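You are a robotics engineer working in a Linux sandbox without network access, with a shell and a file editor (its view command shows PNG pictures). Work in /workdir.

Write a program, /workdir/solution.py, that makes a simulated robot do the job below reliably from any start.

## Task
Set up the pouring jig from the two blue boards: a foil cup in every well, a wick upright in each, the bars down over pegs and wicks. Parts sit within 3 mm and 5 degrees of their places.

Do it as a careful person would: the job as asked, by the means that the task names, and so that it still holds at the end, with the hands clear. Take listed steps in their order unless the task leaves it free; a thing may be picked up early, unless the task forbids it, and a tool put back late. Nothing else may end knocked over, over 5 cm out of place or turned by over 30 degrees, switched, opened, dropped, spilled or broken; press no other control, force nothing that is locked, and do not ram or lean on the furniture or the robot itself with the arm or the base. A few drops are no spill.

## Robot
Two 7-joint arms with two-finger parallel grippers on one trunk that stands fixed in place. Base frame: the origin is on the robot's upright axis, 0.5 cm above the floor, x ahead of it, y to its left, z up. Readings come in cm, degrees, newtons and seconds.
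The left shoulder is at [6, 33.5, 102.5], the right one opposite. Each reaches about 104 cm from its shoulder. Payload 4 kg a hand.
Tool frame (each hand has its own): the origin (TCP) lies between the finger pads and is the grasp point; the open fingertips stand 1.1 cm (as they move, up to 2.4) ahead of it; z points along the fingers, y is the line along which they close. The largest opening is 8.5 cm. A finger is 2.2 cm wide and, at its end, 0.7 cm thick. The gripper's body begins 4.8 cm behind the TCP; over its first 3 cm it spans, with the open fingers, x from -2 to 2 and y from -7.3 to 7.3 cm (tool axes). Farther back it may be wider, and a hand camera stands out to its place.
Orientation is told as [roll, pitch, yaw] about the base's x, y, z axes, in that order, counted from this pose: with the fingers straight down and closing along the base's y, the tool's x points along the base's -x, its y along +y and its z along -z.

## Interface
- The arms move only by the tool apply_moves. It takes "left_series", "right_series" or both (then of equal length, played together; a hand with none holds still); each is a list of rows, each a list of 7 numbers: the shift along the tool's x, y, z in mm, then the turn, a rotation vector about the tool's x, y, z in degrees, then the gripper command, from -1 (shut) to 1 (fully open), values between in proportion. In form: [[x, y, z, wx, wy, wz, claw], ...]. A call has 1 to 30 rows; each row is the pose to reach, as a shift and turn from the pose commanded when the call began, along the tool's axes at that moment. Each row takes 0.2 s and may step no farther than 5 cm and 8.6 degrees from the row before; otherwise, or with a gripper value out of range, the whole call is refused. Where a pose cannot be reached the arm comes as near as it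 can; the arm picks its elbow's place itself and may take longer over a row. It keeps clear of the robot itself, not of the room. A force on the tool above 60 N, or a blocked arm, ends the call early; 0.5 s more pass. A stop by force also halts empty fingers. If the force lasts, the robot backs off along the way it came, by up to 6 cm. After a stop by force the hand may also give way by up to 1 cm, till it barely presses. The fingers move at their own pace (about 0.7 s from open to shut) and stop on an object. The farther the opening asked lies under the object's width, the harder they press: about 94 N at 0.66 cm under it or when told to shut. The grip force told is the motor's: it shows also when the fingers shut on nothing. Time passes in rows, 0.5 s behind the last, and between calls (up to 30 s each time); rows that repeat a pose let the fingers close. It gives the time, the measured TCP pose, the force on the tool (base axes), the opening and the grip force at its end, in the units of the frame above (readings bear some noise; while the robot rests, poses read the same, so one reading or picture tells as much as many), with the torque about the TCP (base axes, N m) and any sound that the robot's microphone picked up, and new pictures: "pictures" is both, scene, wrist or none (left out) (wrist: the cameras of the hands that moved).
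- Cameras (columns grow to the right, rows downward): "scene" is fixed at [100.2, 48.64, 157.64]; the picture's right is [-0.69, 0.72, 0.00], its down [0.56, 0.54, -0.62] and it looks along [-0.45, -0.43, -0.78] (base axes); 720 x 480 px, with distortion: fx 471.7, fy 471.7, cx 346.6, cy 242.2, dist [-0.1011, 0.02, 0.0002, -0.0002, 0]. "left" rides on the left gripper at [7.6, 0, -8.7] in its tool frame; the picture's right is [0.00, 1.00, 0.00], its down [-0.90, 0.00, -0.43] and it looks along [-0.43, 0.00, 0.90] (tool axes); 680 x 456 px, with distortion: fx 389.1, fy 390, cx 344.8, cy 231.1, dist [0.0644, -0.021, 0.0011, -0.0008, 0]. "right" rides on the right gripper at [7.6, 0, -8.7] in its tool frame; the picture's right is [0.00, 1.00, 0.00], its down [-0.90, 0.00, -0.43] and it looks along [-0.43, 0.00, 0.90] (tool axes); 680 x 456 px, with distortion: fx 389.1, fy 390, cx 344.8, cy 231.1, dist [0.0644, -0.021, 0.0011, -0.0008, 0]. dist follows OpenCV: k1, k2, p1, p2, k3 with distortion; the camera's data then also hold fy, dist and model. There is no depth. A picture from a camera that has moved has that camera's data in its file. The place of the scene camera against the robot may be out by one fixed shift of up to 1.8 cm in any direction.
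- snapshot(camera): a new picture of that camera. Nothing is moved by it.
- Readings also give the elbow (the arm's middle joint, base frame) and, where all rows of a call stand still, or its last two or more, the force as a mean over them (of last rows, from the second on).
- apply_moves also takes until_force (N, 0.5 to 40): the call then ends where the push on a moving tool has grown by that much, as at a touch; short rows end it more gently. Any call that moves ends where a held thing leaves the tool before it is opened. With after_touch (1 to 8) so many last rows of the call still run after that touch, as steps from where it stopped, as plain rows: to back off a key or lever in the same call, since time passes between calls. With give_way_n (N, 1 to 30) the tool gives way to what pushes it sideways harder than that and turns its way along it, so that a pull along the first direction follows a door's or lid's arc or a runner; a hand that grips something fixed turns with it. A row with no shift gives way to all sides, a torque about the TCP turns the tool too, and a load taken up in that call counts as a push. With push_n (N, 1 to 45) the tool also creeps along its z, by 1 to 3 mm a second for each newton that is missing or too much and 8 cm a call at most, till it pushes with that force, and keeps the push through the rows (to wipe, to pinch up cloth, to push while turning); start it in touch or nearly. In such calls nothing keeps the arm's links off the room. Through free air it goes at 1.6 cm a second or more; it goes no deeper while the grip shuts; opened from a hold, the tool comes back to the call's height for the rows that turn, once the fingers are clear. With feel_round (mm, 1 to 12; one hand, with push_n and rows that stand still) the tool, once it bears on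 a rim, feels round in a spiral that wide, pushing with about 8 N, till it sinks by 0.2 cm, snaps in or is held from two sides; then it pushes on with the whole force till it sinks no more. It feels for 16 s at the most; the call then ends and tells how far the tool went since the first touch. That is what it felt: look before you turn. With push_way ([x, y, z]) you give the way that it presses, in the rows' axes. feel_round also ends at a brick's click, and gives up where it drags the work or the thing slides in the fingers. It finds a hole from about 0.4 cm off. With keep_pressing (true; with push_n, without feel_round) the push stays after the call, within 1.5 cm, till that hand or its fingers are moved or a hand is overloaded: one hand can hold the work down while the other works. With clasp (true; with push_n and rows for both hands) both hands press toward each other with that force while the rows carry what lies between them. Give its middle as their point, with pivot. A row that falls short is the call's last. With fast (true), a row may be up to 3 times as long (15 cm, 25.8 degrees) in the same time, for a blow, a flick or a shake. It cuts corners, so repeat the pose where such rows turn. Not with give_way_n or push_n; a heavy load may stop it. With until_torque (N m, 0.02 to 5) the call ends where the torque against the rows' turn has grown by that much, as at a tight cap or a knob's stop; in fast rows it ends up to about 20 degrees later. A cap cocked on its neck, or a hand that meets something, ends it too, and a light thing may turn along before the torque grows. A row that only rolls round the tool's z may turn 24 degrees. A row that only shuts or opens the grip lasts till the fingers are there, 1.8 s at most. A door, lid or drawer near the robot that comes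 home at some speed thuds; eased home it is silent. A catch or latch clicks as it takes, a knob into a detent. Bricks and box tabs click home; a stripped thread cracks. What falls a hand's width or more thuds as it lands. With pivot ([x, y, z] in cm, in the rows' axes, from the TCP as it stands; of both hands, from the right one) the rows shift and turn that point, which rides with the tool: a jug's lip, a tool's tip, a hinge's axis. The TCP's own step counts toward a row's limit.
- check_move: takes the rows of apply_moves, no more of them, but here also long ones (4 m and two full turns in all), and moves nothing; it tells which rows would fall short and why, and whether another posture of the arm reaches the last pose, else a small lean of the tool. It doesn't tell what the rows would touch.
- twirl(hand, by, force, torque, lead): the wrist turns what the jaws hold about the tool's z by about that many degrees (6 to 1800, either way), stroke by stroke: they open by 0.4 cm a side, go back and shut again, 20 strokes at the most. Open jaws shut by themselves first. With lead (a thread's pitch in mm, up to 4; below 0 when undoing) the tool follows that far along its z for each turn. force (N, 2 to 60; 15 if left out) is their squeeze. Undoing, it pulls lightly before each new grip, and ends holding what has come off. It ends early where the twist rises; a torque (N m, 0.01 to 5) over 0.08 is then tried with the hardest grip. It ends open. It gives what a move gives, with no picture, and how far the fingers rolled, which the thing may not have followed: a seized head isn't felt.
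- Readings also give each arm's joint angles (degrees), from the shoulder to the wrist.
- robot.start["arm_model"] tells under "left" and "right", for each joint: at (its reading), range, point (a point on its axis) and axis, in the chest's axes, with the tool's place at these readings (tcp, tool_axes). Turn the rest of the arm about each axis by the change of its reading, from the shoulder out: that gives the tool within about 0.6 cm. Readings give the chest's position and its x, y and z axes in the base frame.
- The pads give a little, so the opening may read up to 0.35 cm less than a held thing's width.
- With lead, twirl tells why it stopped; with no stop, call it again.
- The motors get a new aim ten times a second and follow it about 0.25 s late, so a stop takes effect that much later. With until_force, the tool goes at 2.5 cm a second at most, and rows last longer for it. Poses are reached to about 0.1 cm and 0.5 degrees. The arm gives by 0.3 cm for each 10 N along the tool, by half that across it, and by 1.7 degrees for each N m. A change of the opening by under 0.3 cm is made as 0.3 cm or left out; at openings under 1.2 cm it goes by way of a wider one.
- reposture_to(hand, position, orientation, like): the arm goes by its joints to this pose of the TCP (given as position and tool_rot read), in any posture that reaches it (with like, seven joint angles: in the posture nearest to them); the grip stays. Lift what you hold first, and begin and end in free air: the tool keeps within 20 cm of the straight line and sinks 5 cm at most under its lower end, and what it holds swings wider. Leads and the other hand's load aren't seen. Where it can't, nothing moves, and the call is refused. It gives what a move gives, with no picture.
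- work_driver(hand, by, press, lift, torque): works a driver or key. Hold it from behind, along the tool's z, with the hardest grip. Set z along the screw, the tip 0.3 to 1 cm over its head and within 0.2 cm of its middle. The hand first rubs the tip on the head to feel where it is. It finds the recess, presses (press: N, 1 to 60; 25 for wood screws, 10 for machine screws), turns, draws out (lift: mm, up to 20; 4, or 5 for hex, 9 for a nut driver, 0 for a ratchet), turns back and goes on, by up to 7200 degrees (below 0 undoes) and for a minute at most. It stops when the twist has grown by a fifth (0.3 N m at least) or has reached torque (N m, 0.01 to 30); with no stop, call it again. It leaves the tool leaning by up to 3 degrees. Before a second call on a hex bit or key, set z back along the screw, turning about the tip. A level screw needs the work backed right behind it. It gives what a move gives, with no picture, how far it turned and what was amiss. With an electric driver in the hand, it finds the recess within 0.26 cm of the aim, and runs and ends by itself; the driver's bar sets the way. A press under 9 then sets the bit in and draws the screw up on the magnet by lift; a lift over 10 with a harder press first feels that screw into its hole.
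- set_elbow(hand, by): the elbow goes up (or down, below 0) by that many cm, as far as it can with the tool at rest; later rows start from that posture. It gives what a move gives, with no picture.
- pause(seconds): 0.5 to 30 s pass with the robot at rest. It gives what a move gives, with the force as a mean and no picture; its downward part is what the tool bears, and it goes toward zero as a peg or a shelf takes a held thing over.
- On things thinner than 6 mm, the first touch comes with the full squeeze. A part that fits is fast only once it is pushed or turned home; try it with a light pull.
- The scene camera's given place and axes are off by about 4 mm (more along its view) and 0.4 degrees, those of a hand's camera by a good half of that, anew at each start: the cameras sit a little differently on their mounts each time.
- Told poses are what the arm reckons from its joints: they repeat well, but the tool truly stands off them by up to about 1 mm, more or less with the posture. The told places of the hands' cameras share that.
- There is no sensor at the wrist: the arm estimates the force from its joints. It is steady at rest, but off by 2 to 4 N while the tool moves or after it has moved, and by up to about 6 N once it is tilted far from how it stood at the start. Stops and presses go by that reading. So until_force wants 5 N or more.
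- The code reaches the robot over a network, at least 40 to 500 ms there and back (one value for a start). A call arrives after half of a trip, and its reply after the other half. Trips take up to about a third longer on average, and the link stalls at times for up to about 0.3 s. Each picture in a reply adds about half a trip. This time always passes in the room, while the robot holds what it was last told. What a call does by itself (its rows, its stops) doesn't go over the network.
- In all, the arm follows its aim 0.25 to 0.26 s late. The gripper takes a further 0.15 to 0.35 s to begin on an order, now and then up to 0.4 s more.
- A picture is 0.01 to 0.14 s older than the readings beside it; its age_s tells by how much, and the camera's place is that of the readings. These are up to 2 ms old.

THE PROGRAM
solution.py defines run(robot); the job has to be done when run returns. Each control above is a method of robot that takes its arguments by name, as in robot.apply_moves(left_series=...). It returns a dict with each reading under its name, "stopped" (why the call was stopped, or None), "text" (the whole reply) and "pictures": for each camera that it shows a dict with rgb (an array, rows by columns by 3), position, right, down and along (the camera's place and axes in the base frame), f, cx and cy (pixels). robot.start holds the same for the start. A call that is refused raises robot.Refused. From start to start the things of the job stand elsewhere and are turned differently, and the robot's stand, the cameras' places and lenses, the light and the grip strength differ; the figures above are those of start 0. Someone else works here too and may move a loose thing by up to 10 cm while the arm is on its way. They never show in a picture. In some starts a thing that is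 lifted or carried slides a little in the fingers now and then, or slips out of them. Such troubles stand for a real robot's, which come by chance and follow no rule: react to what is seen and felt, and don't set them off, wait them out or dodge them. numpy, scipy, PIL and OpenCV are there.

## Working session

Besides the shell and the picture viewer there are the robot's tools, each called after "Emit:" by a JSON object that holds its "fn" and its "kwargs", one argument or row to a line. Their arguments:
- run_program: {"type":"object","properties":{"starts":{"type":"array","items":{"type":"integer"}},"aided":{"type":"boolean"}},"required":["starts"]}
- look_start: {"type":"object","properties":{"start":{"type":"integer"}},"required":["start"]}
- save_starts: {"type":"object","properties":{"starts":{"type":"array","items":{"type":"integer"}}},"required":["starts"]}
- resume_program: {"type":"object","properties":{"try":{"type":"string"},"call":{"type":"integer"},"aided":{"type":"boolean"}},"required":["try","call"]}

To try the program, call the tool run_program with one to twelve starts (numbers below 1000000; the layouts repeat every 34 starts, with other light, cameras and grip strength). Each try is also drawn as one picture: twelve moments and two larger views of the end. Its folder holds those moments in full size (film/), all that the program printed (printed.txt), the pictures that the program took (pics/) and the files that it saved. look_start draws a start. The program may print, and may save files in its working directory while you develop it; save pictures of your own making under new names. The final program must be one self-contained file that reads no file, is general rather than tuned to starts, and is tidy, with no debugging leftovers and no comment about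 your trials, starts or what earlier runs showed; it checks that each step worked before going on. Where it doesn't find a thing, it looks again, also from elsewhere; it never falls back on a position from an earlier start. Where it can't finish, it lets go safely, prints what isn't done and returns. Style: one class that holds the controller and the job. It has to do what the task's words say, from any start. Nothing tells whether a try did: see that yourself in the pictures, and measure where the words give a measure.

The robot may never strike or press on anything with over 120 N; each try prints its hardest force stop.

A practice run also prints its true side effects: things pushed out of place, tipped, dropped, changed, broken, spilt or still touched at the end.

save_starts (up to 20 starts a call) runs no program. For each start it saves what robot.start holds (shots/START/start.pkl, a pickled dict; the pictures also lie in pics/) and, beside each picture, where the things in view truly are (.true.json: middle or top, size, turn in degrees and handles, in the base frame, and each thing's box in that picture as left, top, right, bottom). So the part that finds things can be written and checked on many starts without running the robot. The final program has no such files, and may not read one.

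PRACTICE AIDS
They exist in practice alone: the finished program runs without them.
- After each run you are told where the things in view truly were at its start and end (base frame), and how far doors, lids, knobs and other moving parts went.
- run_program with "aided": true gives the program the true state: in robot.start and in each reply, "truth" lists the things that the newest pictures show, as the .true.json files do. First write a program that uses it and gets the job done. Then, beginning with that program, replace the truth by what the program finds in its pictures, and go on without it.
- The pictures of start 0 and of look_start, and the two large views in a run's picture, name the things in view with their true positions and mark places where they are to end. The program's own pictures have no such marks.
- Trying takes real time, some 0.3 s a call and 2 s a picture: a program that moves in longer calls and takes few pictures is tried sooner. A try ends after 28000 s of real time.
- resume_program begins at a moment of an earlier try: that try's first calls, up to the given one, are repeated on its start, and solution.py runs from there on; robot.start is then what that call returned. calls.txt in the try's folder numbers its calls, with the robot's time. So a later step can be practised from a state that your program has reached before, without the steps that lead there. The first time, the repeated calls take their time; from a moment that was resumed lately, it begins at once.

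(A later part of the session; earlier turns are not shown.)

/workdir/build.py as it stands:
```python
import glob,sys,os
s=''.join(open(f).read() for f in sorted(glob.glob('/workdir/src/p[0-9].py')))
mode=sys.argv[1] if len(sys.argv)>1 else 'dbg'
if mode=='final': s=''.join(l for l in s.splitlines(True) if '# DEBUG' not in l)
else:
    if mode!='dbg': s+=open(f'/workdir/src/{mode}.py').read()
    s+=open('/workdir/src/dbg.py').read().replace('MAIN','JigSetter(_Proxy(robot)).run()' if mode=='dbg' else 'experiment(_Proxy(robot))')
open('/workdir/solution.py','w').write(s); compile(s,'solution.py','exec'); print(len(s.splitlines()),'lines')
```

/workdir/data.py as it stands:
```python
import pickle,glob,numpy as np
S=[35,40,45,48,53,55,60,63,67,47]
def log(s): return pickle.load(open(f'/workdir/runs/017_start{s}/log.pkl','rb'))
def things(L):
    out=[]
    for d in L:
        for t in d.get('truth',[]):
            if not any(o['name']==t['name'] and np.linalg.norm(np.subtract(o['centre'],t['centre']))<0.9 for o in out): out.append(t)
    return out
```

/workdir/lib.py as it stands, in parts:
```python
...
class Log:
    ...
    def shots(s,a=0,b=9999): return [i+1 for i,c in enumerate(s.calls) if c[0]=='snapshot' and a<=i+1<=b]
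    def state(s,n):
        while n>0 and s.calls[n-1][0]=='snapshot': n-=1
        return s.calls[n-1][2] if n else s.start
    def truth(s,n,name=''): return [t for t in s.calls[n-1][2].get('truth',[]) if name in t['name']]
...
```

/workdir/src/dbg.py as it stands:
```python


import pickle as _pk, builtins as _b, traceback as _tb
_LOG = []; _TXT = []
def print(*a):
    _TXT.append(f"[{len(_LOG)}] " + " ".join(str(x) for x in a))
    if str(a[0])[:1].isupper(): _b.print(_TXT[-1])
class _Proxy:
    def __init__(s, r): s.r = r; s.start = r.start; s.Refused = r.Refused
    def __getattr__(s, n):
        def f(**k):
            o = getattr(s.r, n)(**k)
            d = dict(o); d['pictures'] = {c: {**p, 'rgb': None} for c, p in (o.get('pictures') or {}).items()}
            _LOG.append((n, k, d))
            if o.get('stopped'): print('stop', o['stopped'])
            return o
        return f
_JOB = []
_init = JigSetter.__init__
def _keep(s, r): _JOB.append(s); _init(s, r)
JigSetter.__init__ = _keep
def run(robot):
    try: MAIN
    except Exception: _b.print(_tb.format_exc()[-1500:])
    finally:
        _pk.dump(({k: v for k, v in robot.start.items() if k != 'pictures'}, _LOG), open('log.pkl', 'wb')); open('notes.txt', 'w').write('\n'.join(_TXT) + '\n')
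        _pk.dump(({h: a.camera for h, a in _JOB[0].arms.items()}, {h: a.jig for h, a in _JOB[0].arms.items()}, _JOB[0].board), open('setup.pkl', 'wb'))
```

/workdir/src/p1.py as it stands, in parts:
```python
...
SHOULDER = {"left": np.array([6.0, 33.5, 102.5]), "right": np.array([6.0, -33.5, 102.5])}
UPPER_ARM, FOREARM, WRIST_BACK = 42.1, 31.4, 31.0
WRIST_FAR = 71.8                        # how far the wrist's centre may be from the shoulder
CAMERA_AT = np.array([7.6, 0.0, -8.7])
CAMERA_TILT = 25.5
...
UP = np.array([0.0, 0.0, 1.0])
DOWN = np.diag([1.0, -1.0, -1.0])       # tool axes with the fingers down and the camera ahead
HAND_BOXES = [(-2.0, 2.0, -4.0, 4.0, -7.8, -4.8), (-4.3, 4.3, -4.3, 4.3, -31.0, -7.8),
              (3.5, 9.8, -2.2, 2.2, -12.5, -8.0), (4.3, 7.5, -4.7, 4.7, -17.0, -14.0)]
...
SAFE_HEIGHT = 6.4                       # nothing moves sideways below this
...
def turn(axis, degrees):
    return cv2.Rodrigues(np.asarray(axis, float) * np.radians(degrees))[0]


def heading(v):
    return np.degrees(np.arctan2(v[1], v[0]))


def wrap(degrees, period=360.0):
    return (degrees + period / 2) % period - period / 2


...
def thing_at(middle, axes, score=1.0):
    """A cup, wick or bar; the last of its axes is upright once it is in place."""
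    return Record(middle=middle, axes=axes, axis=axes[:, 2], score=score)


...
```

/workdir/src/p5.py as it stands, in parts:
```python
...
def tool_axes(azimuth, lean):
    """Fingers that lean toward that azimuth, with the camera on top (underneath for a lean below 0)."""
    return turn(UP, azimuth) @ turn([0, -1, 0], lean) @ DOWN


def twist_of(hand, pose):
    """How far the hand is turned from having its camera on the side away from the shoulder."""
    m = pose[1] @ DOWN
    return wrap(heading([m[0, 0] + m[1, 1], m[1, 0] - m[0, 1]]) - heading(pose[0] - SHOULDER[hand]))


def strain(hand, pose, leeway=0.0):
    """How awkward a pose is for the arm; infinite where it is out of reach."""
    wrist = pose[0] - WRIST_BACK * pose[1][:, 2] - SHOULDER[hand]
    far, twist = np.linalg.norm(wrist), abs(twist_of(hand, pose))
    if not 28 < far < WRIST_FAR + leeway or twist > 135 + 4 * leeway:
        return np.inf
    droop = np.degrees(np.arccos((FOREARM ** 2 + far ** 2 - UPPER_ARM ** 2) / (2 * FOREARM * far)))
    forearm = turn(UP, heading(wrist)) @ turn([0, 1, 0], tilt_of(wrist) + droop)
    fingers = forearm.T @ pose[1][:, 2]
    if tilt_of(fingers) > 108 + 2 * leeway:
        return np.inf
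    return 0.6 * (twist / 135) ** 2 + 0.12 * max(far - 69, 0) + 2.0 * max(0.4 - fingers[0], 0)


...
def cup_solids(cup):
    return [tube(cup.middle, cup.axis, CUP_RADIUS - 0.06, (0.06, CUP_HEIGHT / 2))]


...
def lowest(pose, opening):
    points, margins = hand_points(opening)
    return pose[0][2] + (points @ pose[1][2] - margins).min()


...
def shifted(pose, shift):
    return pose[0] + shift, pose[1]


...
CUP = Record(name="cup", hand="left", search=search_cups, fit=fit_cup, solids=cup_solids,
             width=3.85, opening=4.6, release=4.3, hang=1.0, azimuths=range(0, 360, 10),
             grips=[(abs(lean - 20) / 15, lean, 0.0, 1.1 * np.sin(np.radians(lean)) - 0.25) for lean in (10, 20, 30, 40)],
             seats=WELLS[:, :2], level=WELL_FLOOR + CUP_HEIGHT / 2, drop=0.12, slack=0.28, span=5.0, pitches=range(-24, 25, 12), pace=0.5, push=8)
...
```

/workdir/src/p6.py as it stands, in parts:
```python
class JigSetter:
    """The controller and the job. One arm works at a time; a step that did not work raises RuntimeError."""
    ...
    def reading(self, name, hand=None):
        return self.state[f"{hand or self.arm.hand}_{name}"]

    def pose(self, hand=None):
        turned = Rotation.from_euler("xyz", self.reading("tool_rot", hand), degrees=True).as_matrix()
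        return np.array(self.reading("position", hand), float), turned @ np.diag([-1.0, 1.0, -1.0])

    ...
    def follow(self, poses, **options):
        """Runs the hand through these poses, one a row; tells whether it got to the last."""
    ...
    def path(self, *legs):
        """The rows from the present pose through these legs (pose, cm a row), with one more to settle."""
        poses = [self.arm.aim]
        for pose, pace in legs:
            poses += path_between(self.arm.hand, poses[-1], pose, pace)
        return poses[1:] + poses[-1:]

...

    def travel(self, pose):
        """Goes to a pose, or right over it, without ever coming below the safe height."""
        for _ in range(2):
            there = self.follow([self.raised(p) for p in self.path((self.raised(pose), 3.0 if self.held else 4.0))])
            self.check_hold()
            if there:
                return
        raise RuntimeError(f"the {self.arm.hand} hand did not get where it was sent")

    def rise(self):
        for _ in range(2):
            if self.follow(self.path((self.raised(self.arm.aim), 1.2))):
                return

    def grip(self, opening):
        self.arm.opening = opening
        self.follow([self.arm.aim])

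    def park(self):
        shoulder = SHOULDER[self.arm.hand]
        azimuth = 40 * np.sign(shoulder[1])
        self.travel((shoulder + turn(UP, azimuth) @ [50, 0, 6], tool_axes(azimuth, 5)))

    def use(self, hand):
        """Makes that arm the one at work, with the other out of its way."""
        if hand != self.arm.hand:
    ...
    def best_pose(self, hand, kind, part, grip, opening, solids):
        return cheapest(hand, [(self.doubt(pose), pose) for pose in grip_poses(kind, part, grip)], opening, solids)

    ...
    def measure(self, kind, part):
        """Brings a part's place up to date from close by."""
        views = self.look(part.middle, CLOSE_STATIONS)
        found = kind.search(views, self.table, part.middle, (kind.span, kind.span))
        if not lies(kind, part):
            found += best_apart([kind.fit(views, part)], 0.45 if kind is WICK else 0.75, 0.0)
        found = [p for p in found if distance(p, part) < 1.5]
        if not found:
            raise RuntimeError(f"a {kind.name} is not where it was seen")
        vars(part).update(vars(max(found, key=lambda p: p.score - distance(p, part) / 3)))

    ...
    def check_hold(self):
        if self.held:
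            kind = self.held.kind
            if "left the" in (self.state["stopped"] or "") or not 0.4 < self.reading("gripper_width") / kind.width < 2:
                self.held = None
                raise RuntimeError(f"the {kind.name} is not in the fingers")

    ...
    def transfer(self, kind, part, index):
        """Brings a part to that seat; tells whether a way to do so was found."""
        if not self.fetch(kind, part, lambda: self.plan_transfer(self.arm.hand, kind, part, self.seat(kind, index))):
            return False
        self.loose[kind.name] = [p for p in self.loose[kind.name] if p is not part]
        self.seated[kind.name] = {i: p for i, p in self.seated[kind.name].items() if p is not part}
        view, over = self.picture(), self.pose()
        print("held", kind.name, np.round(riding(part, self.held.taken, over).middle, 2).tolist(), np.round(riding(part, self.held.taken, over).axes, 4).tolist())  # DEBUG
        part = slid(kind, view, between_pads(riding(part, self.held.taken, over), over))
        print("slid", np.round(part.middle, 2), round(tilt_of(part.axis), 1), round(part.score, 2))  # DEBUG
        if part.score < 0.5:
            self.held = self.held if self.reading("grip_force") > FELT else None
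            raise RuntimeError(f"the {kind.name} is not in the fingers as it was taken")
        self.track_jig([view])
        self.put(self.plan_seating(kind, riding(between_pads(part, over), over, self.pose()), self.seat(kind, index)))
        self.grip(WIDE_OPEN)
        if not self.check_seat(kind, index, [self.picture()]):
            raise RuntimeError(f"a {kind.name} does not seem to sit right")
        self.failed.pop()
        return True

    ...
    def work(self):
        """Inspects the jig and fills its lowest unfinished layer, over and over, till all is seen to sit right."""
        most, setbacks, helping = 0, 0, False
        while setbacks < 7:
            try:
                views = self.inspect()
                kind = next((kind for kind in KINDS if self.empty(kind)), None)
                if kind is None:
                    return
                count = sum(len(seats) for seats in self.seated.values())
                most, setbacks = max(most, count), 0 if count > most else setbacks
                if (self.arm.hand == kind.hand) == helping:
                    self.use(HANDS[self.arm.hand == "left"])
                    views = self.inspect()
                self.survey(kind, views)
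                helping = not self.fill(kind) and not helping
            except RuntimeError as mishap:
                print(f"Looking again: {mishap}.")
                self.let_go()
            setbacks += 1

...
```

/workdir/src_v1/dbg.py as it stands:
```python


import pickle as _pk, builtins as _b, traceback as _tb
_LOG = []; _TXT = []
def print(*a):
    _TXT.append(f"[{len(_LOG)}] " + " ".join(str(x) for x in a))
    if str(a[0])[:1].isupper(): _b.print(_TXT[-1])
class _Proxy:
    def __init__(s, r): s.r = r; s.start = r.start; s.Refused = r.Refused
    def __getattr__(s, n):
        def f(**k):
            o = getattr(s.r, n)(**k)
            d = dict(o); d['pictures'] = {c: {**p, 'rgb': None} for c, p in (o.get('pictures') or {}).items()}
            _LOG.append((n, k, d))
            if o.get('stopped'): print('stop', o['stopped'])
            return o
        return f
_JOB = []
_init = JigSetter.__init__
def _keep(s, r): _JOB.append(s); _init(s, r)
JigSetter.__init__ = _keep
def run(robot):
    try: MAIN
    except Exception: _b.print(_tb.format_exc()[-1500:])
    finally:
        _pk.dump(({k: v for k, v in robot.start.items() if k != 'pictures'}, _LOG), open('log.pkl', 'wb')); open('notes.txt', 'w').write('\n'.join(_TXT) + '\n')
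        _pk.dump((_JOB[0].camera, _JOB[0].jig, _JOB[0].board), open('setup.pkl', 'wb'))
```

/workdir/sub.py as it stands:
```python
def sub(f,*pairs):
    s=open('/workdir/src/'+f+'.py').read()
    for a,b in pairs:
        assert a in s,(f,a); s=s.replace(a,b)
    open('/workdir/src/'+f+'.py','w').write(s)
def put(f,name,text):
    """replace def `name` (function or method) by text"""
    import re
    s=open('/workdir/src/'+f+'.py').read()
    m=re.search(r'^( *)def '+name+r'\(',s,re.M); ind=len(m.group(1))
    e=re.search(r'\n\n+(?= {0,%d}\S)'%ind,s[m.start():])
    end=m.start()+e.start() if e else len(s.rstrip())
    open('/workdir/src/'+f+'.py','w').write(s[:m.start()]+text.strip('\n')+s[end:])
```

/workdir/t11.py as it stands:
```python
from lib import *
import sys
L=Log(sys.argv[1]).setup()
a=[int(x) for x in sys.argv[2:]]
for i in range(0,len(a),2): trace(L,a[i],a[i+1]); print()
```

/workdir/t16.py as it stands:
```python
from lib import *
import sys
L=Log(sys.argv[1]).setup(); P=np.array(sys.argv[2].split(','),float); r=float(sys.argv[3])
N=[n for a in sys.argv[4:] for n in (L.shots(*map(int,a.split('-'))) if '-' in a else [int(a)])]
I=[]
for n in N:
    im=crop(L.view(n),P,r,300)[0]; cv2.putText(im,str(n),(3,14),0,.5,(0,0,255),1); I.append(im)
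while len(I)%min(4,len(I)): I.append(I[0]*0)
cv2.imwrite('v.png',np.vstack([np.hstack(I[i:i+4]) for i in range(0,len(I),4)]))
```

View /workdir/v.png

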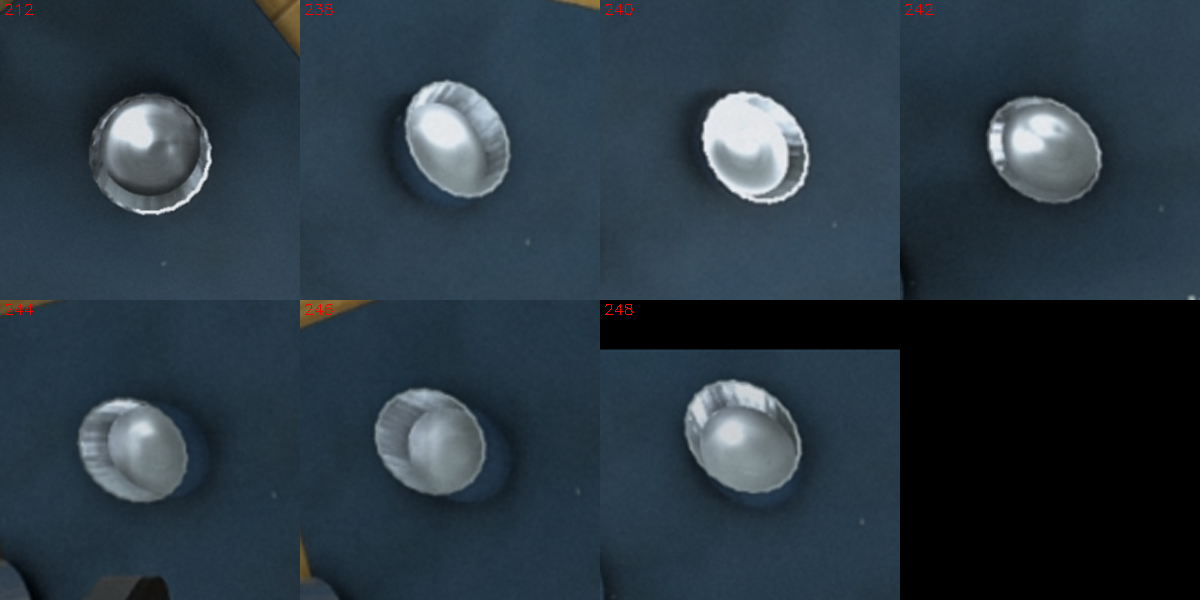

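```bash
cd /workdir && cat > e.py <<'E'
from sub import *
put('p6','raised','''
    def raised(self, pose, more=0.0):
        """The pose, lifted till the hand and what it holds are over the pegs."""
        floor = self.table + SAFE_HEIGHT + more + (self.held.kind.hang if self.held else 0.0)
        return shifted(pose, UP * max(floor - lowest(pose, 2.0), 0.0))
''')
put('p6','travel','''
    def travel(self, pose):
        """Goes to a pose, or right over it, without ever coming below the safe height."""
        for attempt in range(3):
            if attempt == 1:
                self.unwind(pose)
            there = self.follow([self.raised(p) for p in self.path((self.raised(pose), 3.0 if self.held else 4.0))])
            self.check_hold()
            wound = np.abs(self.reading("joint angles") - plain_joints(self.arm.hand, pose))[::2].max() > 110
            if there and (attempt or self.held or not wound):
                return
        raise RuntimeError(f"the {self.arm.hand} hand did not get where it was sent")

    def unwind(self, pose):
        """Rises, then goes by the joints to a place high over that pose, with the elbow up and the wrist plain."""
        hand = self.arm.hand
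        self.follow(self.path((self.raised(self.arm.aim, 12.0), 3.0)))
        position = SHOULDER[hand] + turn(UP, heading(pose[0] - SHOULDER[hand])) @ WRIST_ALOFT + WRIST_BACK * pose[1][:, 2]
        orientation = Rotation.from_matrix(pose[1] @ TOLD_ZERO).as_euler("xyz", degrees=True)
        with suppress(self.robot.Refused):
            self.state = self.robot.reposture_to(hand=hand, position=position.tolist(), orientation=orientation.tolist(),
                                                 like=plain_joints(hand, pose).tolist())
        print("Unwind", hand, np.round(self.pose()[0] - position), np.round(self.reading("joint angles"))) if self.arm.jig is not None else 0  # DEBUG
        self.arm.aim = self.pose()
''')
put('p6','park','''
    def park(self):
        shoulder = SHOULDER[self.arm.hand]
        azimuth = 40 * np.sign(shoulder[1])
        self.travel((shoulder + turn(UP, azimuth) @ [50, 0, 6], tool_axes(azimuth, 5)))
''')
sub('p6',("turned @ np.diag([-1.0, 1.0, -1.0])","turned @ TOLD_ZERO"))
sub('p1',('''CAMERA_AT = ''','''WRIST_ALOFT = np.array([48.0, 0.0, 34.0])
CAMERA_AT = '''),('''HAND_BOXES = ''','''TOLD_ZERO = np.diag([-1.0, 1.0, -1.0])  # tool axes from which the robot counts its orientations
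HAND_BOXES = '''))
sub('p5',('''def strain(''','''def plain_joints(hand, pose):
    """Roughly the joint angles for a pose with the elbow up and the wrist not flipped."""
    side = -np.sign(SHOULDER[hand][1])
    return np.array([side * heading(pose[0] - SHOULDER[hand]), 25, 0, 75, 0, 60, side * twist_of(hand, pose)])


def strain('''))
E
python3 e.py; cat > src/x1.py <<'E'


def experiment(robot):
    j = JigSetter(robot)
    T = robot.start['truth']
    j.table = [t for t in T if 'jig' in t['name']][0]['foot_top_z'][0]
    j.arm = j.arms['right']; j.arm.jig = np.array([0, 0, j.table, 0]); j.park()
    j.arm = j.arms['left']; j.arm.jig = np.array([0, 0, j.table, 0])
    C = {tuple(t['centre']): t for t in T if 'foil cup' in t['name']}
    cups = [thing_at(np.array(c), np.eye(3)) for c in C]
    for cup, t in zip(cups, C.values()):
        if t['tilt'] > 2: continue
        solids = sum([cup_solids(c) for c in cups if c is not cup], [])
        pose = j.best_pose('left', CUP, cup, CUP.grips[1], 4.6, solids)[1]
        if pose is None: continue
        j.arm.opening = 4.6; j.travel(pose); j.follow(j.path((pose, 0.5)))
        out = []; top = 0
        for o in np.arange(3.90, 3.39, -0.025):
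            j.grip(o + 0.4); j.grip(o); f = j.reading('grip_force'); st = j.state['stopped']
            if out or f > 0.25 or st: out.append(('%d: ' % round(100 * o) if not out else '') + str(f) + ('S' if st else ''))
            if st or top > 3 and f < 0.4: break
            top = max(top, f)
        print('Cup', round(wrap(heading(pose[1][:, 1]) - t['yaw'], 180)), *out)
        j.grip(4.6); j.rise()
E
python3 build.py x1
```

```text
1461 lines
```

Emit:
{"fn": "run_program", "kwargs": {
  "starts": [70,71,73,78],
  "aided": true
}}

```text
start 70: the program ran to its end; ended at 164 s after 105 calls; force stops 0; side effects: tl cup4 broken; tl cup5 broken; picture: runs/021_start70/film.png
truly, at the start (base frame, cm): pouring jig middle [58.4, 3.5, 78.5], turned -87.0 degrees; pleated foil cup middle [44.4, 37.4, 77.0], turned -131.0 degrees; pleated foil cup middle [48.7, 29.6, 77.3], turned -67.0 degrees; pleated foil cup middle [45.5, 18.9, 77.1], turned -132.0 degrees; pleated foil cup middle [54.7, 40.0, 77.2], turned -31.0 degrees; pleated foil cup middle [58.9, 32.8, 77.3], turned -2.0 degrees; pleated foil cup middle [55.2, 22.8, 77.3], turned 25.0 degrees; pleated foil cup middle [61.3, 40.9, 77.0], turned -19.0 degrees; pleated foil cup middle [65.7, 33.2, 77.1], turned 18.0 degrees; long straight wick middle [63.5, -40.1, 77.5], turned -24.0 degrees; long straight wick middle [49.2, -37.2, 77.5], turned 124.0 degrees; long straight wick middle [51.0, -23.5, 78.3], turned 62.0 degrees; long straight wick middle [57.1, -23.5, 78.3], turned 40.0 degrees; long straight wick middle [60.7, -17.7, 78.3], turned 9.0 degrees; long straight wick middle [48.1, -23.8, 77.5], turned -7.0 degrees; long straight wick middle [67.0, -39.9, 77.5], turned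 123.0 degrees
truly, at the end (base frame, cm): pouring jig middle [58.4, 3.5, 78.5], turned -87.0 degrees; pleated foil cup middle [44.4, 37.4, 77.0], turned -131.0 degrees; pleated foil cup middle [48.7, 29.7, 77.3], turned -68.0 degrees; pleated foil cup middle [45.4, 18.8, 77.1], turned -132.0 degrees; pleated foil cup middle [54.8, 40.1, 77.2], turned -31.0 degrees; pleated foil cup middle [59.0, 32.8, 77.3], turned -5.0 degrees; pleated foil cup middle [55.1, 22.8, 77.3], turned 25.0 degrees; pleated foil cup middle [61.3, 40.9, 77.0], turned -19.0 degrees; pleated foil cup middle [65.8, 33.2, 77.1], turned 18.0 degrees; long straight wick middle [63.5, -40.1, 77.5], turned -24.0 degrees; long straight wick middle [49.2, -37.2, 77.5], turned 124.0 degrees; long straight wick middle [51.0, -23.5, 78.3], turned 62.0 degrees; long straight wick middle [57.1, -23.5, 78.3], turned 40.0 degrees; long straight wick middle [60.7, -17.7, 78.3], turned 9.0 degrees; long straight wick middle [48.1, -23.8, 77.5], turned -7.0 degrees; long straight wick middle [67.0, -39.9, 77.5], turned 123.0 degrees
[39] Cup 37 385: 1.1 0.1 0.2 0.9 0.4 3.0 0.3 0.1 0.8 1.1 0.8 4.6 1.2 0.3
[71] Cup 42 380: 0.8 0.3 0.6 0.0 0.5 0.5 0.9 2.0 36.1 0.1
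[103] Cup -75 375: 1.3 0.4 0.9 0.7 0.9 0.1 2.3 0.1S

start 71: the program ran to its end; ended at 468 s after 355 calls; force stops 0; side effects: tl cup7 broken; picture: runs/021_start71/film.png
truly, at the start (base frame, cm): pouring jig middle [63.4, 16.6, 78.9], turned -86.0 degrees; pleated foil cup middle [50.3, 51.6, 77.8], turned 21.0 degrees; pleated foil cup middle [53.9, 43.6, 77.8], turned -60.0 degrees; pleated foil cup middle [57.9, 35.0, 77.8], turned -148.0 degrees; pleated foil cup middle [59.6, 51.1, 77.8], turned -14.0 degrees; pleated foil cup middle [60.4, 44.4, 77.8], turned 9.0 degrees; pleated foil cup middle [68.5, 35.9, 77.8], turned 106.0 degrees; pleated foil cup middle [66.6, 48.6, 77.8], turned 55.0 degrees; pleated foil cup middle [67.4, 41.8, 77.8], turned 78.0 degrees; long straight wick middle [72.0, -6.1, 78.7], turned 99.0 degrees; long straight wick middle [58.0, -2.1, 78.7], turned 132.0 degrees; long straight wick middle [73.2, -2.4, 77.9], turned -141.0 degrees; long straight wick middle [61.8, 1.0, 77.9], turned -102.0 degrees; long straight wick middle [54.0, -8.1, 77.9], turned -14.0 degrees; long straight wick middle [54.1, -13.4, 77.9], turned -63.0 degrees; long straight wick middle [67.7, -7.5, 78.7], turned 176.0 degrees
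truly, at the end (base frame, cm): pouring jig middle [63.4, 16.6, 78.9], turned -86.0 degrees; pleated foil cup middle [50.4, 51.7, 77.8], turned 21.0 degrees; pleated foil cup middle [54.1, 43.7, 77.8], turned -62.0 degrees; pleated foil cup middle [58.0, 35.0, 77.8], turned -146.0 degrees; pleated foil cup middle [59.7, 51.2, 77.8], turned -13.0 degrees; pleated foil cup middle [60.6, 44.4, 77.8], turned 10.0 degrees; pleated foil cup middle [68.7, 36.0, 77.8], turned 105.0 degrees; pleated foil cup middle [66.8, 48.7, 77.8], turned 54.0 degrees; pleated foil cup middle [67.4, 41.8, 77.8], turned 78.0 degrees; long straight wick middle [72.0, -6.1, 78.7], turned 99.0 degrees; long straight wick middle [58.0, -2.1, 78.7], turned 132.0 degrees; long straight wick middle [73.2, -2.4, 77.9], turned -141.0 degrees; long straight wick middle [61.8, 1.0, 77.9], turned -102.0 degrees; long straight wick middle [54.1, -13.4, 77.9], turned -63.0 degrees; long straight wick middle [67.7, -7.5, 78.7], turned 176.0 degrees; long straight wick middle [56.0, 1.0, 77.9], turned 40.0 degrees
[9] Unwind left [ 0. -0.  0.] [-15.  24.  12.  74.  12.  71. -58.]
[53] Cup -31 385: 2.2 0.8 0.3 3.8 1.8 5.4 7.6 8.1 8.6 8.7 8.5 14.3 11.1 15.9 18.5 19.0 19.6 19.7 19.3
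[99] Cup 40 380: 1.0 0.8 0.4 4.1 2.0 4.0 7.1 8.7 8.0 8.8 9.1 8.8 15.2 11.1 16.3 18.2 18.4
[145] Cup -72 388: 0.7 0.0 0.1 0.7 0.7 0.2 3.2 1.4 4.4 7.2 7.5 8.4 9.5 9.1 9.5 8.9 14.5 11.7 16.4 18.0
[191] Cup 84 390: 0.4 0.3 0.4 0.1 1.8 1.1 4.6 3.6 6.2 7.2 8.2 8.3 9.6 8.9 14.4 11.9 15.6 17.3 19.2 18.6 18.6
[237] Cup 51 385: 0.3 0.2 0.0 1.9 0.9 4.3 2.7 5.8 7.5 8.1 8.2 9.1 9.8 9.4 14.5 12.1 17.0 18.6 18.8
[283] Cup 4 385: 1.5 0.5 0.9 3.9 13.4 6.5 7.4 8.8 8.7 8.5 9.3 6.6 9.9 14.7 11.7 15.6 17.7 19.2 18.7
[329] Cup 35 385: 1.0 0.9 1.2 3.3 1.5 4.1 6.8 8.3 8.6 10.0 9.4 10.3 14.9 11.1 15.9 18.4 19.3 18.8 18.5
[353] Cup 2 388: 0.6 0.3 0.8 3.3 2.8 5.8 7.5 38.3 0.0

start 73: the program ran to its end; ended at 488 s after 330 calls; force stops 0; side effects: none; picture: runs/021_start73/film.png
truly, at the start (base frame, cm): pouring jig middle [57.1, 13.8, 77.9], turned -95.0 degrees; pleated foil cup middle [53.3, 49.2, 76.8], turned -86.0 degrees; pleated foil cup middle [53.8, 42.5, 76.8], turned -63.0 degrees; pleated foil cup middle [54.2, 35.7, 76.8], turned -40.0 degrees; pleated foil cup middle [59.9, 49.7, 76.8], turned -17.0 degrees; pleated foil cup middle [62.4, 43.6, 76.8], turned 116.0 degrees; pleated foil cup middle [63.5, 36.3, 76.8], turned -179.0 degrees; pleated foil cup middle [70.9, 47.0, 76.4], turned -106.0 degrees; pleated foil cup middle [69.4, 39.5, 76.8], turned 97.0 degrees; long straight wick middle [54.4, -22.5, 76.9], turned -91.0 degrees; long straight wick middle [72.4, -1.7, 76.9], turned 10.0 degrees; long straight wick middle [59.0, -30.2, 76.9], turned 15.0 degrees; long straight wick middle [53.5, -3.5, 76.9], turned 171.0 degrees; long straight wick middle [69.1, -10.1, 77.7], turned 135.0 degrees; long straight wick middle [57.4,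 -12.3, 77.7], turned 172.0 degrees; long straight wick middle [66.9, -5.6, 77.7], turned -116.0 degrees
truly, at the end (base frame, cm): pouring jig middle [57.1, 13.8, 77.9], turned -95.0 degrees; pleated foil cup middle [53.3, 49.3, 76.8], turned -85.0 degrees; pleated foil cup middle [53.8, 42.4, 76.8], turned -64.0 degrees; pleated foil cup middle [54.2, 35.7, 76.8], turned -42.0 degrees; pleated foil cup middle [59.9, 49.8, 76.8], turned -15.0 degrees; pleated foil cup middle [62.4, 43.6, 76.8], turned 116.0 degrees; pleated foil cup middle [63.6, 36.4, 76.8], turned 180.0 degrees; pleated foil cup middle [71.0, 47.0, 76.4], turned -105.0 degrees; pleated foil cup middle [69.5, 39.6, 76.8], turned 96.0 degrees; long straight wick middle [54.4, -22.5, 76.9], turned -91.0 degrees; long straight wick middle [72.4, -1.7, 76.9], turned 10.0 degrees; long straight wick middle [59.0, -30.2, 76.9], turned 15.0 degrees; long straight wick middle [53.5, -3.5, 76.9], turned 171.0 degrees; long straight wick middle [69.1, -10.1, 77.7], turned 135.0 degrees; long straight wick middle [57.4, -12.3, 77.7], turned 172.0 degrees; long straight wick middle [66.9, -5.6, 77.7], turned -116.0 degrees
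[8] Unwind left [-0.  0. -0.] [-27.  24. -11.  74. -13.  71.  60.]
[52] Cup -44 375: 0.6 0.5 1.1 0.7 1.0 1.5 1.7 1.9 2.0 2.8 3.8 4.0 4.7 4.2 3.5
[98] Cup 43 375: 0.5 0.5 1.1 1.0 1.8 2.3 2.0 2.0 2.0 2.4 2.6 4.5 4.7 3.8 4.9
[144] Cup 10 375: 1.4 0.4 1.0 1.4 1.2 1.2 2.0 7.3 2.6 3.7 4.1 4.1 4.3 4.0 5.9
[190] Cup -13 378: 0.3 0.1 0.7 0.8 1.2 1.8 1.6 1.8 2.0 1.7 3.5 2.4 3.9 4.6 4.4 4.7
[236] Cup 24 385: 0.4 0.2 0.8 0.7 1.7 1.9 1.9 2.3 2.4 2.1 7.8 2.8 3.8 4.2 4.5 3.7 6.6 6.1 6.0
[282] Cup -51 382: 0.5 0.0 1.0 0.5 0.9 2.0 2.0 2.1 2.1 2.3 3.3 4.0 4.1 4.2 4.6 3.7 5.5 5.8
[328] Cup 13 380: 0.3 0.1 0.1 0.7 0.6 0.9 1.4 1.9 2.2 2.0 1.6 3.8 4.2 3.9 4.4 4.6 4.0

start 78: the program ran to its end; ended at 555 s after 325 calls; force stops 0; side effects: none; picture: runs/021_start78/film.png
truly, at the start (base frame, cm): pouring jig middle [72.9, 15.9, 79.4], turned -89.0 degrees; pleated foil cup middle [61.3, 51.6, 78.3], turned -128.0 degrees; pleated foil cup middle [68.8, 33.7, 78.3], turned -116.0 degrees; pleated foil cup middle [61.3, 32.4, 78.0], turned 19.0 degrees; pleated foil cup middle [68.8, 52.5, 78.3], turned 72.0 degrees; pleated foil cup middle [71.1, 43.0, 78.3], turned 7.0 degrees; pleated foil cup middle [77.9, 33.8, 78.3], turned 130.0 degrees; pleated foil cup middle [77.3, 47.0, 78.3], turned 53.0 degrees; pleated foil cup middle [77.9, 40.2, 78.3], turned 76.0 degrees; long straight wick middle [70.2, -10.6, 79.2], turned -34.0 degrees; long straight wick middle [61.9, -11.8, 78.4], turned 14.0 degrees; long straight wick middle [61.7, -2.5, 78.4], turned -107.0 degrees; wooden wick bar middle [72.0, -14.1, 78.7], turned 1.0 degrees; wooden wick bar middle [72.0, -17.5, 78.7], turned 1.0 degrees; wooden wick bar middle [72.1, -20.9, 78.7], turned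 1.0 degrees; wooden wick bar middle [72.1, -24.3, 78.7], turned 1.0 degrees
truly, at the end (base frame, cm): pouring jig middle [72.9, 15.9, 79.4], turned -89.0 degrees; pleated foil cup middle [61.3, 51.6, 78.3], turned -128.0 degrees; pleated foil cup middle [68.8, 33.6, 78.3], turned -115.0 degrees; pleated foil cup middle [61.1, 32.4, 77.9], turned 20.0 degrees; pleated foil cup middle [68.5, 52.3, 78.3], turned 65.0 degrees; pleated foil cup middle [71.1, 43.0, 78.3], turned 7.0 degrees; pleated foil cup middle [77.9, 33.7, 78.3], turned 135.0 degrees; pleated foil cup middle [77.3, 47.0, 78.3], turned 55.0 degrees; pleated foil cup middle [78.0, 40.1, 78.3], turned 76.0 degrees; long straight wick middle [70.2, -10.6, 79.2], turned -34.0 degrees; long straight wick middle [61.9, -11.8, 78.4], turned 14.0 degrees; long straight wick middle [61.7, -2.5, 78.4], turned -107.0 degrees; wooden wick bar middle [72.0, -14.1, 78.7], turned 1.0 degrees; wooden wick bar middle [72.0, -17.5, 78.7], turned 1.0 degrees; wooden wick bar middle [72.1, -20.9, 78.7], turned 1.0 degrees; wooden wick bar middle [72.1, -24.3, 78.7], turned 1.0 degrees
[47] Cup 88 385: 1.1 0.2 2.3 1.0 2.4 2.3 3.2 3.0 5.9 7.0 7.4 6.9 7.4 6.7 9.9 10.0 10.6 10.5 13.6
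[93] Cup 26 382: 1.6 0.4 2.5 2.9 3.6 3.2 3.6 4.5 5.4 6.8 7.4 7.0 7.3 10.3 10.1 10.0 10.5 14.0
[139] Cup 38 382: 0.9 0.8 2.3 0.7 2.4 3.2 2.9 3.9 2.5 3.5 3.5 3.4 6.0 6.8 6.9 7.0 7.0 10.0
[185] Cup -87 385: 0.9 0.1 2.0 0.9 2.4 3.6 3.0 3.7 4.7 6.3 6.5 6.9 7.3 6.9 9.5 9.9 10.2 10.8 13.5
[231] Cup -40 382: 0.3 0.0 0.0 0.7 0.2 0.1 2.3 3.1 3.5 3.9 3.6 3.8 6.4 6.9 7.1 7.0 7.2 9.6
[277] Cup 47 368: 2.2 3.2 3.3 2.8 3.0 3.7 6.0 7.0 6.8 7.2 6.4 9.8
[323] Cup 24 385: 0.9 0.3 0.1 2.1 3.0 3.4 3.3 4.0 3.8 4.3 6.6 7.0 7.0 7.1 7.3 9.7 9.4 10.2 10.2
```

```bash
cd /workdir && python3 - <<'E'
s=open('src/x1.py').read()
a=s.index("        out = []; top = 0"); b=s.index("        print('Cup'")
s=s[:a]+'''        out = []
        for o in (3.84, 3.79, 3.74, 3.69):
            j.grip(o + 0.4); t0 = j.state['clock']; j.grip(o); F = [j.reading('grip_force')]; W = [j.reading('gripper_width')]; t1 = j.state['clock']
            for k in range(5):
                j.state = robot.pause(seconds=0.5); F.append(j.reading('grip_force')); W.append(j.reading('gripper_width'))
            out.append('| %.1fs w%d' % (t1 - t0, round(100 * np.mean(W)) - 300) + ' ' + ' '.join('%d' % round(10 * f) for f in F))
'''+s[b:]
s=s.replace("for cup, t in zip(cups, C.values()):","for cup, t in [x for x in zip(cups, C.values()) if x[1]['tilt'] < 2][:5]:")
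open('src/x2.py','w').write(s)
E
python3 build.py x2
```

```text
1461 lines
```

Emit:
{"fn": "run_program", "kwargs": {
  "starts": [70,73],
  "aided": true
}}

```text
start 70: the program ran to its end; ended at 150 s after 101 calls; force stops 0; side effects: none; picture: runs/022_start70/film.png
truly, at the start (base frame, cm): pouring jig middle [58.4, 3.5, 78.5], turned -87.0 degrees; pleated foil cup middle [44.4, 37.4, 77.0], turned -131.0 degrees; pleated foil cup middle [48.7, 29.6, 77.3], turned -67.0 degrees; pleated foil cup middle [45.5, 18.9, 77.1], turned -132.0 degrees; pleated foil cup middle [54.7, 40.0, 77.2], turned -31.0 degrees; pleated foil cup middle [58.9, 32.8, 77.3], turned -2.0 degrees; pleated foil cup middle [55.2, 22.8, 77.3], turned 25.0 degrees; pleated foil cup middle [61.3, 40.9, 77.0], turned -19.0 degrees; pleated foil cup middle [65.7, 33.2, 77.1], turned 18.0 degrees; long straight wick middle [63.5, -40.1, 77.5], turned -24.0 degrees; long straight wick middle [49.2, -37.2, 77.5], turned 124.0 degrees; long straight wick middle [51.0, -23.5, 78.3], turned 62.0 degrees; long straight wick middle [57.1, -23.5, 78.3], turned 40.0 degrees; long straight wick middle [60.7, -17.7, 78.3], turned 9.0 degrees; long straight wick middle [48.1, -23.8, 77.5], turned -7.0 degrees; long straight wick middle [67.0, -39.9, 77.5], turned 123.0 degrees
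truly, at the end (base frame, cm): pouring jig middle [58.4, 3.5, 78.5], turned -87.0 degrees; pleated foil cup middle [44.3, 37.4, 77.0], turned -131.0 degrees; pleated foil cup middle [48.7, 29.6, 77.3], turned -68.0 degrees; pleated foil cup middle [45.4, 18.8, 77.1], turned -132.0 degrees; pleated foil cup middle [54.7, 40.1, 77.2], turned -31.0 degrees; pleated foil cup middle [58.9, 32.8, 77.3], turned -3.0 degrees; pleated foil cup middle [55.1, 22.9, 77.3], turned 25.0 degrees; pleated foil cup middle [61.3, 40.9, 77.0], turned -19.0 degrees; pleated foil cup middle [65.8, 33.2, 77.1], turned 18.0 degrees; long straight wick middle [63.5, -40.1, 77.5], turned -24.0 degrees; long straight wick middle [49.2, -37.2, 77.5], turned 124.0 degrees; long straight wick middle [51.0, -23.5, 78.3], turned 62.0 degrees; long straight wick middle [57.1, -23.5, 78.3], turned 40.0 degrees; long straight wick middle [60.7, -17.7, 78.3], turned 9.0 degrees; long straight wick middle [48.1, -23.8, 77.5], turned -7.0 degrees; long straight wick middle [67.0, -39.9, 77.5], turned 123.0 degrees
[35] Cup 37 | 1.4s w85 8 10 7 3 13 3 | 1.1s w85 5 8 3 3 2 1 | 1.5s w76 3 11 9 9 9 8 | 1.4s w72 25 23 20 22 28 25
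[67] Cup 42 | 1.3s w87 1 1 1 0 1 1 | 1.4s w81 1 3 1 6 1 6 | 1.1s w81 5 2 2 0 0 0 | 1.4s w72 8 5 11 3 5 4
[99] Cup -75 | 1.3s w92 0 1 0 0 0 2 | 1.5s w81 0 0 1 1 1 0 | 1.3s w72 8 5 7 7 8 4 | 1.4s w72 15 1 6 8 5 4

start 73: the program ran to its end; ended at 249 s after 168 calls; force stops 0; side effects: none; picture: runs/022_start73/film.png
truly, at the start (base frame, cm): pouring jig middle [57.1, 13.8, 77.9], turned -95.0 degrees; pleated foil cup middle [53.3, 49.2, 76.8], turned -86.0 degrees; pleated foil cup middle [53.8, 42.5, 76.8], turned -63.0 degrees; pleated foil cup middle [54.2, 35.7, 76.8], turned -40.0 degrees; pleated foil cup middle [59.9, 49.7, 76.8], turned -17.0 degrees; pleated foil cup middle [62.4, 43.6, 76.8], turned 116.0 degrees; pleated foil cup middle [63.5, 36.3, 76.8], turned -179.0 degrees; pleated foil cup middle [70.9, 47.0, 76.4], turned -106.0 degrees; pleated foil cup middle [69.4, 39.5, 76.8], turned 97.0 degrees; long straight wick middle [54.4, -22.5, 76.9], turned -91.0 degrees; long straight wick middle [72.4, -1.7, 76.9], turned 10.0 degrees; long straight wick middle [59.0, -30.2, 76.9], turned 15.0 degrees; long straight wick middle [53.5, -3.5, 76.9], turned 171.0 degrees; long straight wick middle [69.1, -10.1, 77.7], turned 135.0 degrees; long straight wick middle [57.4, -12.3, 77.7], turned 172.0 degrees; long straight wick middle [66.9, -5.6, 77.7], turned -116.0 degrees
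truly, at the end (base frame, cm): pouring jig middle [57.1, 13.8, 77.9], turned -95.0 degrees; pleated foil cup middle [53.4, 49.3, 76.8], turned -86.0 degrees; pleated foil cup middle [53.9, 42.4, 76.8], turned -64.0 degrees; pleated foil cup middle [54.3, 35.6, 76.8], turned -41.0 degrees; pleated foil cup middle [60.0, 49.7, 76.8], turned -17.0 degrees; pleated foil cup middle [62.4, 43.5, 76.8], turned 116.0 degrees; pleated foil cup middle [63.5, 36.3, 76.8], turned -179.0 degrees; pleated foil cup middle [70.9, 47.0, 76.4], turned -106.0 degrees; pleated foil cup middle [69.4, 39.5, 76.8], turned 97.0 degrees; long straight wick middle [54.4, -22.5, 76.9], turned -91.0 degrees; long straight wick middle [72.4, -1.7, 76.9], turned 10.0 degrees; long straight wick middle [59.0, -30.2, 76.9], turned 15.0 degrees; long straight wick middle [53.5, -3.5, 76.9], turned 171.0 degrees; long straight wick middle [69.1, -10.1, 77.7], turned 135.0 degrees; long straight wick middle [57.4, -12.3, 77.7], turned 172.0 degrees; long straight wick middle [66.9, -5.6, 77.7], turned -116.0 degrees
[8] Unwind left [ 0.  0. -0.] [-26.  25. -10.  74. -13.  72.  60.]
[38] Cup -44 | 1.4s w84 2 0 1 1 0 0 | 1.5s w84 0 1 1 1 2 0 | 1.5s w77 3 5 3 3 6 7 | 1.5s w71 13 6 10 10 6 8
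[70] Cup 43 | 1.4s w81 0 1 0 0 0 1 | 1.1s w81 0 0 1 0 1 1 | 1.5s w77 10 7 8 7 6 6 | 1.3s w77 4 1 2 4 5 8
[102] Cup 10 | 1.3s w84 0 1 1 1 2 0 | 1.4s w81 2 10 8 6 6 5 | 1.4s w81 1 3 1 5 3 2 | 1.4s w77 7 12 6 14 9 9
[134] Cup -13 | 1.3s w84 0 1 0 0 0 0 | 1.5s w81 8 9 4 2 7 5 | 1.1s w81 1 0 0 0 1 1 | 1.4s w77 10 7 9 10 8 3
[166] Cup 24 | 1.5s w88 8 4 7 6 8 2 | 1.5s w81 9 9 13 11 13 7 | 1.5s w81 18 18 18 17 21 19 | 1.4s w81 18 19 16 20 19 18
```

```bash
cd /workdir && for d in runs/019* runs/020_start{68,75,81,135}; do echo -n "${d:14}: "; grep "Looking" $d/notes.txt | sed 's/Looking again: //; s/ is not in the fingers/ lost/; s/ does not seem to sit right/ sits wrong/; s/ is not where it was seen/ gone/' | tr '\n' ' '; echo; done; python3 t11.py 020_start68 268 302 | grep -v " pic" | cut -c1-200 | grep -v "sits bar"
```

```text
101: [144] a cup has been moved. [351] a wick has been moved. [431] no grasp reaches a wick. [482] something is in the way beside a wick. [550] a wick has been moved. [881] a wick caught on something on its way down. 
69: [81] a cup sits wrong. [166] a cup sits wrong. 
72: [193] a cup sits wrong. [234] a cup sits wrong. [398] the wick lost. [428] a wick gone. 
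78: [260] a wick gone. [455] a bar caught on something on its way down. 
82: [140] a cup sits wrong. [181] a cup sits wrong. [224] a cup sits wrong. [414] the wick lost. [573] the wick lost. [602] no grasp reaches a wick. [634] the right hand did not get where it was sent. 
87: [82] the jig has been moved. [132] the jig has been moved. 
89: [102] the fingers found no cup. [524] a bar caught on something on its way down. 
94: [81] the fingers found no cup. [205] a cup sits wrong. [464] something is in the way beside a wick. [616] a bar caught on something on its way down. [696] a bar caught on something on its way down. 
68: [300] the wick lost. [365] a cup sits wrong. [542] a cup sits wrong. 
75: 
81: [223] the fingers found no cup. [506] the wick lost. [543] the wick lost. [697] a bar gone. [769] the bar lost. 
135: [510] a wick gone. [564] a wick gone. [618] a wick gone. [672] a wick gone. [722] a wick gone. [803] a wick gone. [833] a wick gone. 
269 r 5 8.5 [63.33  4.4  87.56] [  -0.   30. -146.] F [ 0.  1. -4.] w 8.53 0.0 
271 r 3 8.5 [67.17 -2.17 87.55] [  -0.   30. -153.] F [ 0.  1. -2.] w 8.53 0.0 
273 r 5 8.5 [71.12 -5.8  87.32] [ -23.   18. -163.] F [-2. -1. -2.] w 8.53 0.1 
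275 r 5 8.5 [67.63  2.6  90.18] [   0.   17. -150.] F [-1.  1. -2.] w 8.53 0.0 
     sits wick 0 5 [0.64 0.9  0.  ] 0.0 0.22
     sits wick 1 5 [1.08 0.63 0.  ] 0.0 0.29
     sits wick 2 5 [ 0.33 -0.03  0.  ] 0.0 0.28
     sits wick 3 5 [ 0.07 -0.01  0.  ] 0.0 0.23
     sits wick 4 5 [-0.94 -0.84  0.  ] 0.0 0.23
     sits wick 5 5 [ 1.2  -0.38  0.  ] 0.0 0.22
     sits wick 6 5 [-0.57  0.94  0.  ] 0.0 0.28
     sits wick 7 5 [ 0.51 -1.05  0.  ] 0.0 0.25
     sits cup 0 5 [ 0.01  0.   -0.04] 0.4 1.0
     sits cup 1 5 [ 0.08 -0.05 -0.04] 0.2 1.0
     sits cup 2 5 [-0.01  0.   -0.06] 0.3 1.0
     sits cup 3 5 [-0.01 -0.06 -0.04] 0.1 1.0
     sits cup 4 5 [ 0.03 -0.04 -0.05] 0.5 1.0
     sits cup 5 5 [ 0.06 -0.11 -0.06] 0.3 1.0
     sits cup 6 5 [-0.01 -0.03 -0.01] 0.4 0.98
     sits cup 7 5 [-0.05 -0.03 -0.07] 0.1 1.0
277 r 7 8.5 [ 57.5  -17.34  92.63] [  11.   25. -161.] F [-1.  0. -1.] w 8.53 0.0 
279 r 4 8.5 [ 67.53 -16.17  92.63] [  11.   25. -162.] F [ 0.  2. -2.] w 8.53 0.1 
281 r 4 8.5 [ 70.82 -26.27  93.02] [   0.   22. -174.] F [-0.  2. -1.] w 8.53 0.1 
283 r 4 8.5 [ 69.85 -36.79  92.66] [-11.  25. 175.] F [-0.  1. -2.] w 8.53 0.1 
285 r 4 8.5 [ 59.81 -37.86  92.64] [-11.  25. 174.] F [-1.  1. -2.] w 8.53 0.1 
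287 r 4 8.5 [ 58.15 -27.57  92.93] [   0.   25. -174.] F [-0.  0. -2.] w 8.53 0.1 
     survey wick [([76.8, -22.3, 78.1], 0, 0.94), ([59.2, -22.5, 77.3], 0, 0.92), ([68.6, -18.7, 78.1], 0, 0.91), ([59.6, -12.0, 77.3], 0, 0.89), ([77.2, -
289 r 12 8.5 [59.18 12.4  86.23] [  20.   28. -134.] F [ 0.  1. -2.] w 8.53 0.0 
291 r 7 8.5 [62.78  7.81 86.26] [ -19.   28. -150.] F [-2. -0. -2.] w 8.53 0.2 
293 r 4 8.5 [62.57 11.4  87.19] [  -0.   18. -142.] F [-2.  0. -2.] w 8.53 0.1 
295 r 6 8.5 [64.57 12.33 84.5 ] [  -0.   20. -105.] F [-2.  0. -3.] w 8.53 0.1 
     approach wick [64.84 13.13 79.18] 0.48 [-0.04 -0.01  0.  ] 0.47 20
297 r 1 1.3 [64.56 12.33 84.54] [   0.   20. -105.] F [-2.  0. -3.] w 1.36 0.0 
298 r 10 1.3 [64.54 12.34 82.14] [   0.   20. -105.] F [-2. -0. -2.] w 1.36 0.1 
299 r 1 0.0 [64.57 12.34 82.18] [   0.   20. -105.] F [-2. -0. -2.] w 0.49 21.1 
300 r 6 0.0 [64.55 12.31 87.15] [  -0.   20. -105.] F [-2. -1. -5.] w 0.52 20.6 
     Looking again: the wick is not in the fingers.
301 r 1 0.4 [64.52 12.32 87.11] [  -0.   20. -105.] F [-2. -1. -5.] w 0.52 22.0 
302 r 2 0.4 [64.53 12.31 87.13] [  -0.   20. -105.] F [-2. -1. -5.] w 0.52 21.7 
```

```bash
cd /workdir && grep "survey wick" runs/020_start68/notes.txt | head -1; grep "survey wick" runs/020_start135/notes.txt | sed -n '1p;2p;5p;$p';grep "righting" runs/020_start135/notes.txt | tr '\n' ' '; python3 -c "
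from lib import *
L=Log('020_start135'); print({(tuple(t['centre']),t['tilt']) for n in L.shots(505,545) for t in L.truth(n,'straight wick')})
print(L.shots(503,510),L.shots(556,564))
"; python3 t16.py 020_start68 64.84,13.13,78 3 290 292 294 296; cp v.png v1.png
```

```text
[288] survey wick [([76.8, -22.3, 78.1], 0, 0.94), ([59.2, -22.5, 77.3], 0, 0.92), ([68.6, -18.7, 78.1], 0, 0.91), ([59.6, -12.0, 77.3], 0, 0.89), ([77.2, -16.3, 78.1], 0, 0.88), ([58.6, -30.5, 77.3], 0, 0.87), ([67.2, -10.8, 77.3], 0, 0.84), ([78.2, -11.0, 77.3], 0, 0.8), ([64.8, 13.1, 79.2], 0, 0.65)]
[293] survey wick [([66.1, -17.3, 76.1], 99, 0.91), ([58.8, -28.6, 78.3], 0, 0.91), ([62.5, -22.0, 78.3], 0, 0.91), ([78.7, -29.6, 76.1], 99, 0.9), ([56.9, -39.1, 77.5], 0, 0.82), ([56.9, -22.7, 77.5], 0, 0.79), ([57.5, -46.5, 77.5], 0, 0.71), ([75.0, -17.5, 76.1], 98, 0.69)]
[311] survey wick [([58.8, -28.6, 78.3], 0, 0.92), ([66.1, -17.3, 76.1], 99, 0.91), ([62.5, -22.0, 78.3], 0, 0.88), ([56.9, -22.7, 77.5], 0, 0.87), ([78.7, -29.6, 76.1], 99, 0.85), ([57.5, -46.5, 77.5], 0, 0.81), ([56.9, -39.1, 77.5], 0, 0.78), ([75.0, -17.5, 76.1], 98, 0.71), ([90.6, -50.3, 77.6], 44, 0.71)]
[588] survey wick [([56.9, -39.1, 77.5], 0, 0.8), ([75.0, -17.6, 76.1], 98, 0.71), ([83.4, -7.5, 78.4], 51, 0.63)]
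[827] survey wick [([56.8, -39.1, 77.4], 0, 0.82), ([82.1, -11.1, 76.6], 113, 0.76), ([83.0, -12.1, 77.6], 58, 0.67), ([83.6, -10.7, 76.1], 98, 0.67)]
[407] righting 7.0 [(3, 75), (75, -68)] [447] righting 9.3 [(11, -2), (11, -131)] [465] righting 4.7 [(56, 50), (22, -6)] {((74.9, -17.4, 76.0), 98), ((71.3, -5.7, 79.0), 0), ((56.8, -39.1, 77.4), 0), ((66.3, 0.2, 79.0), 0), ((71.5, 5.9, 79.0), 0), ((71.4, 0.0, 79.0), 0), ((66.3, 5.9, 79.0), 0)}
[504, 506, 508, 510] [556, 558, 560, 562, 564]
```

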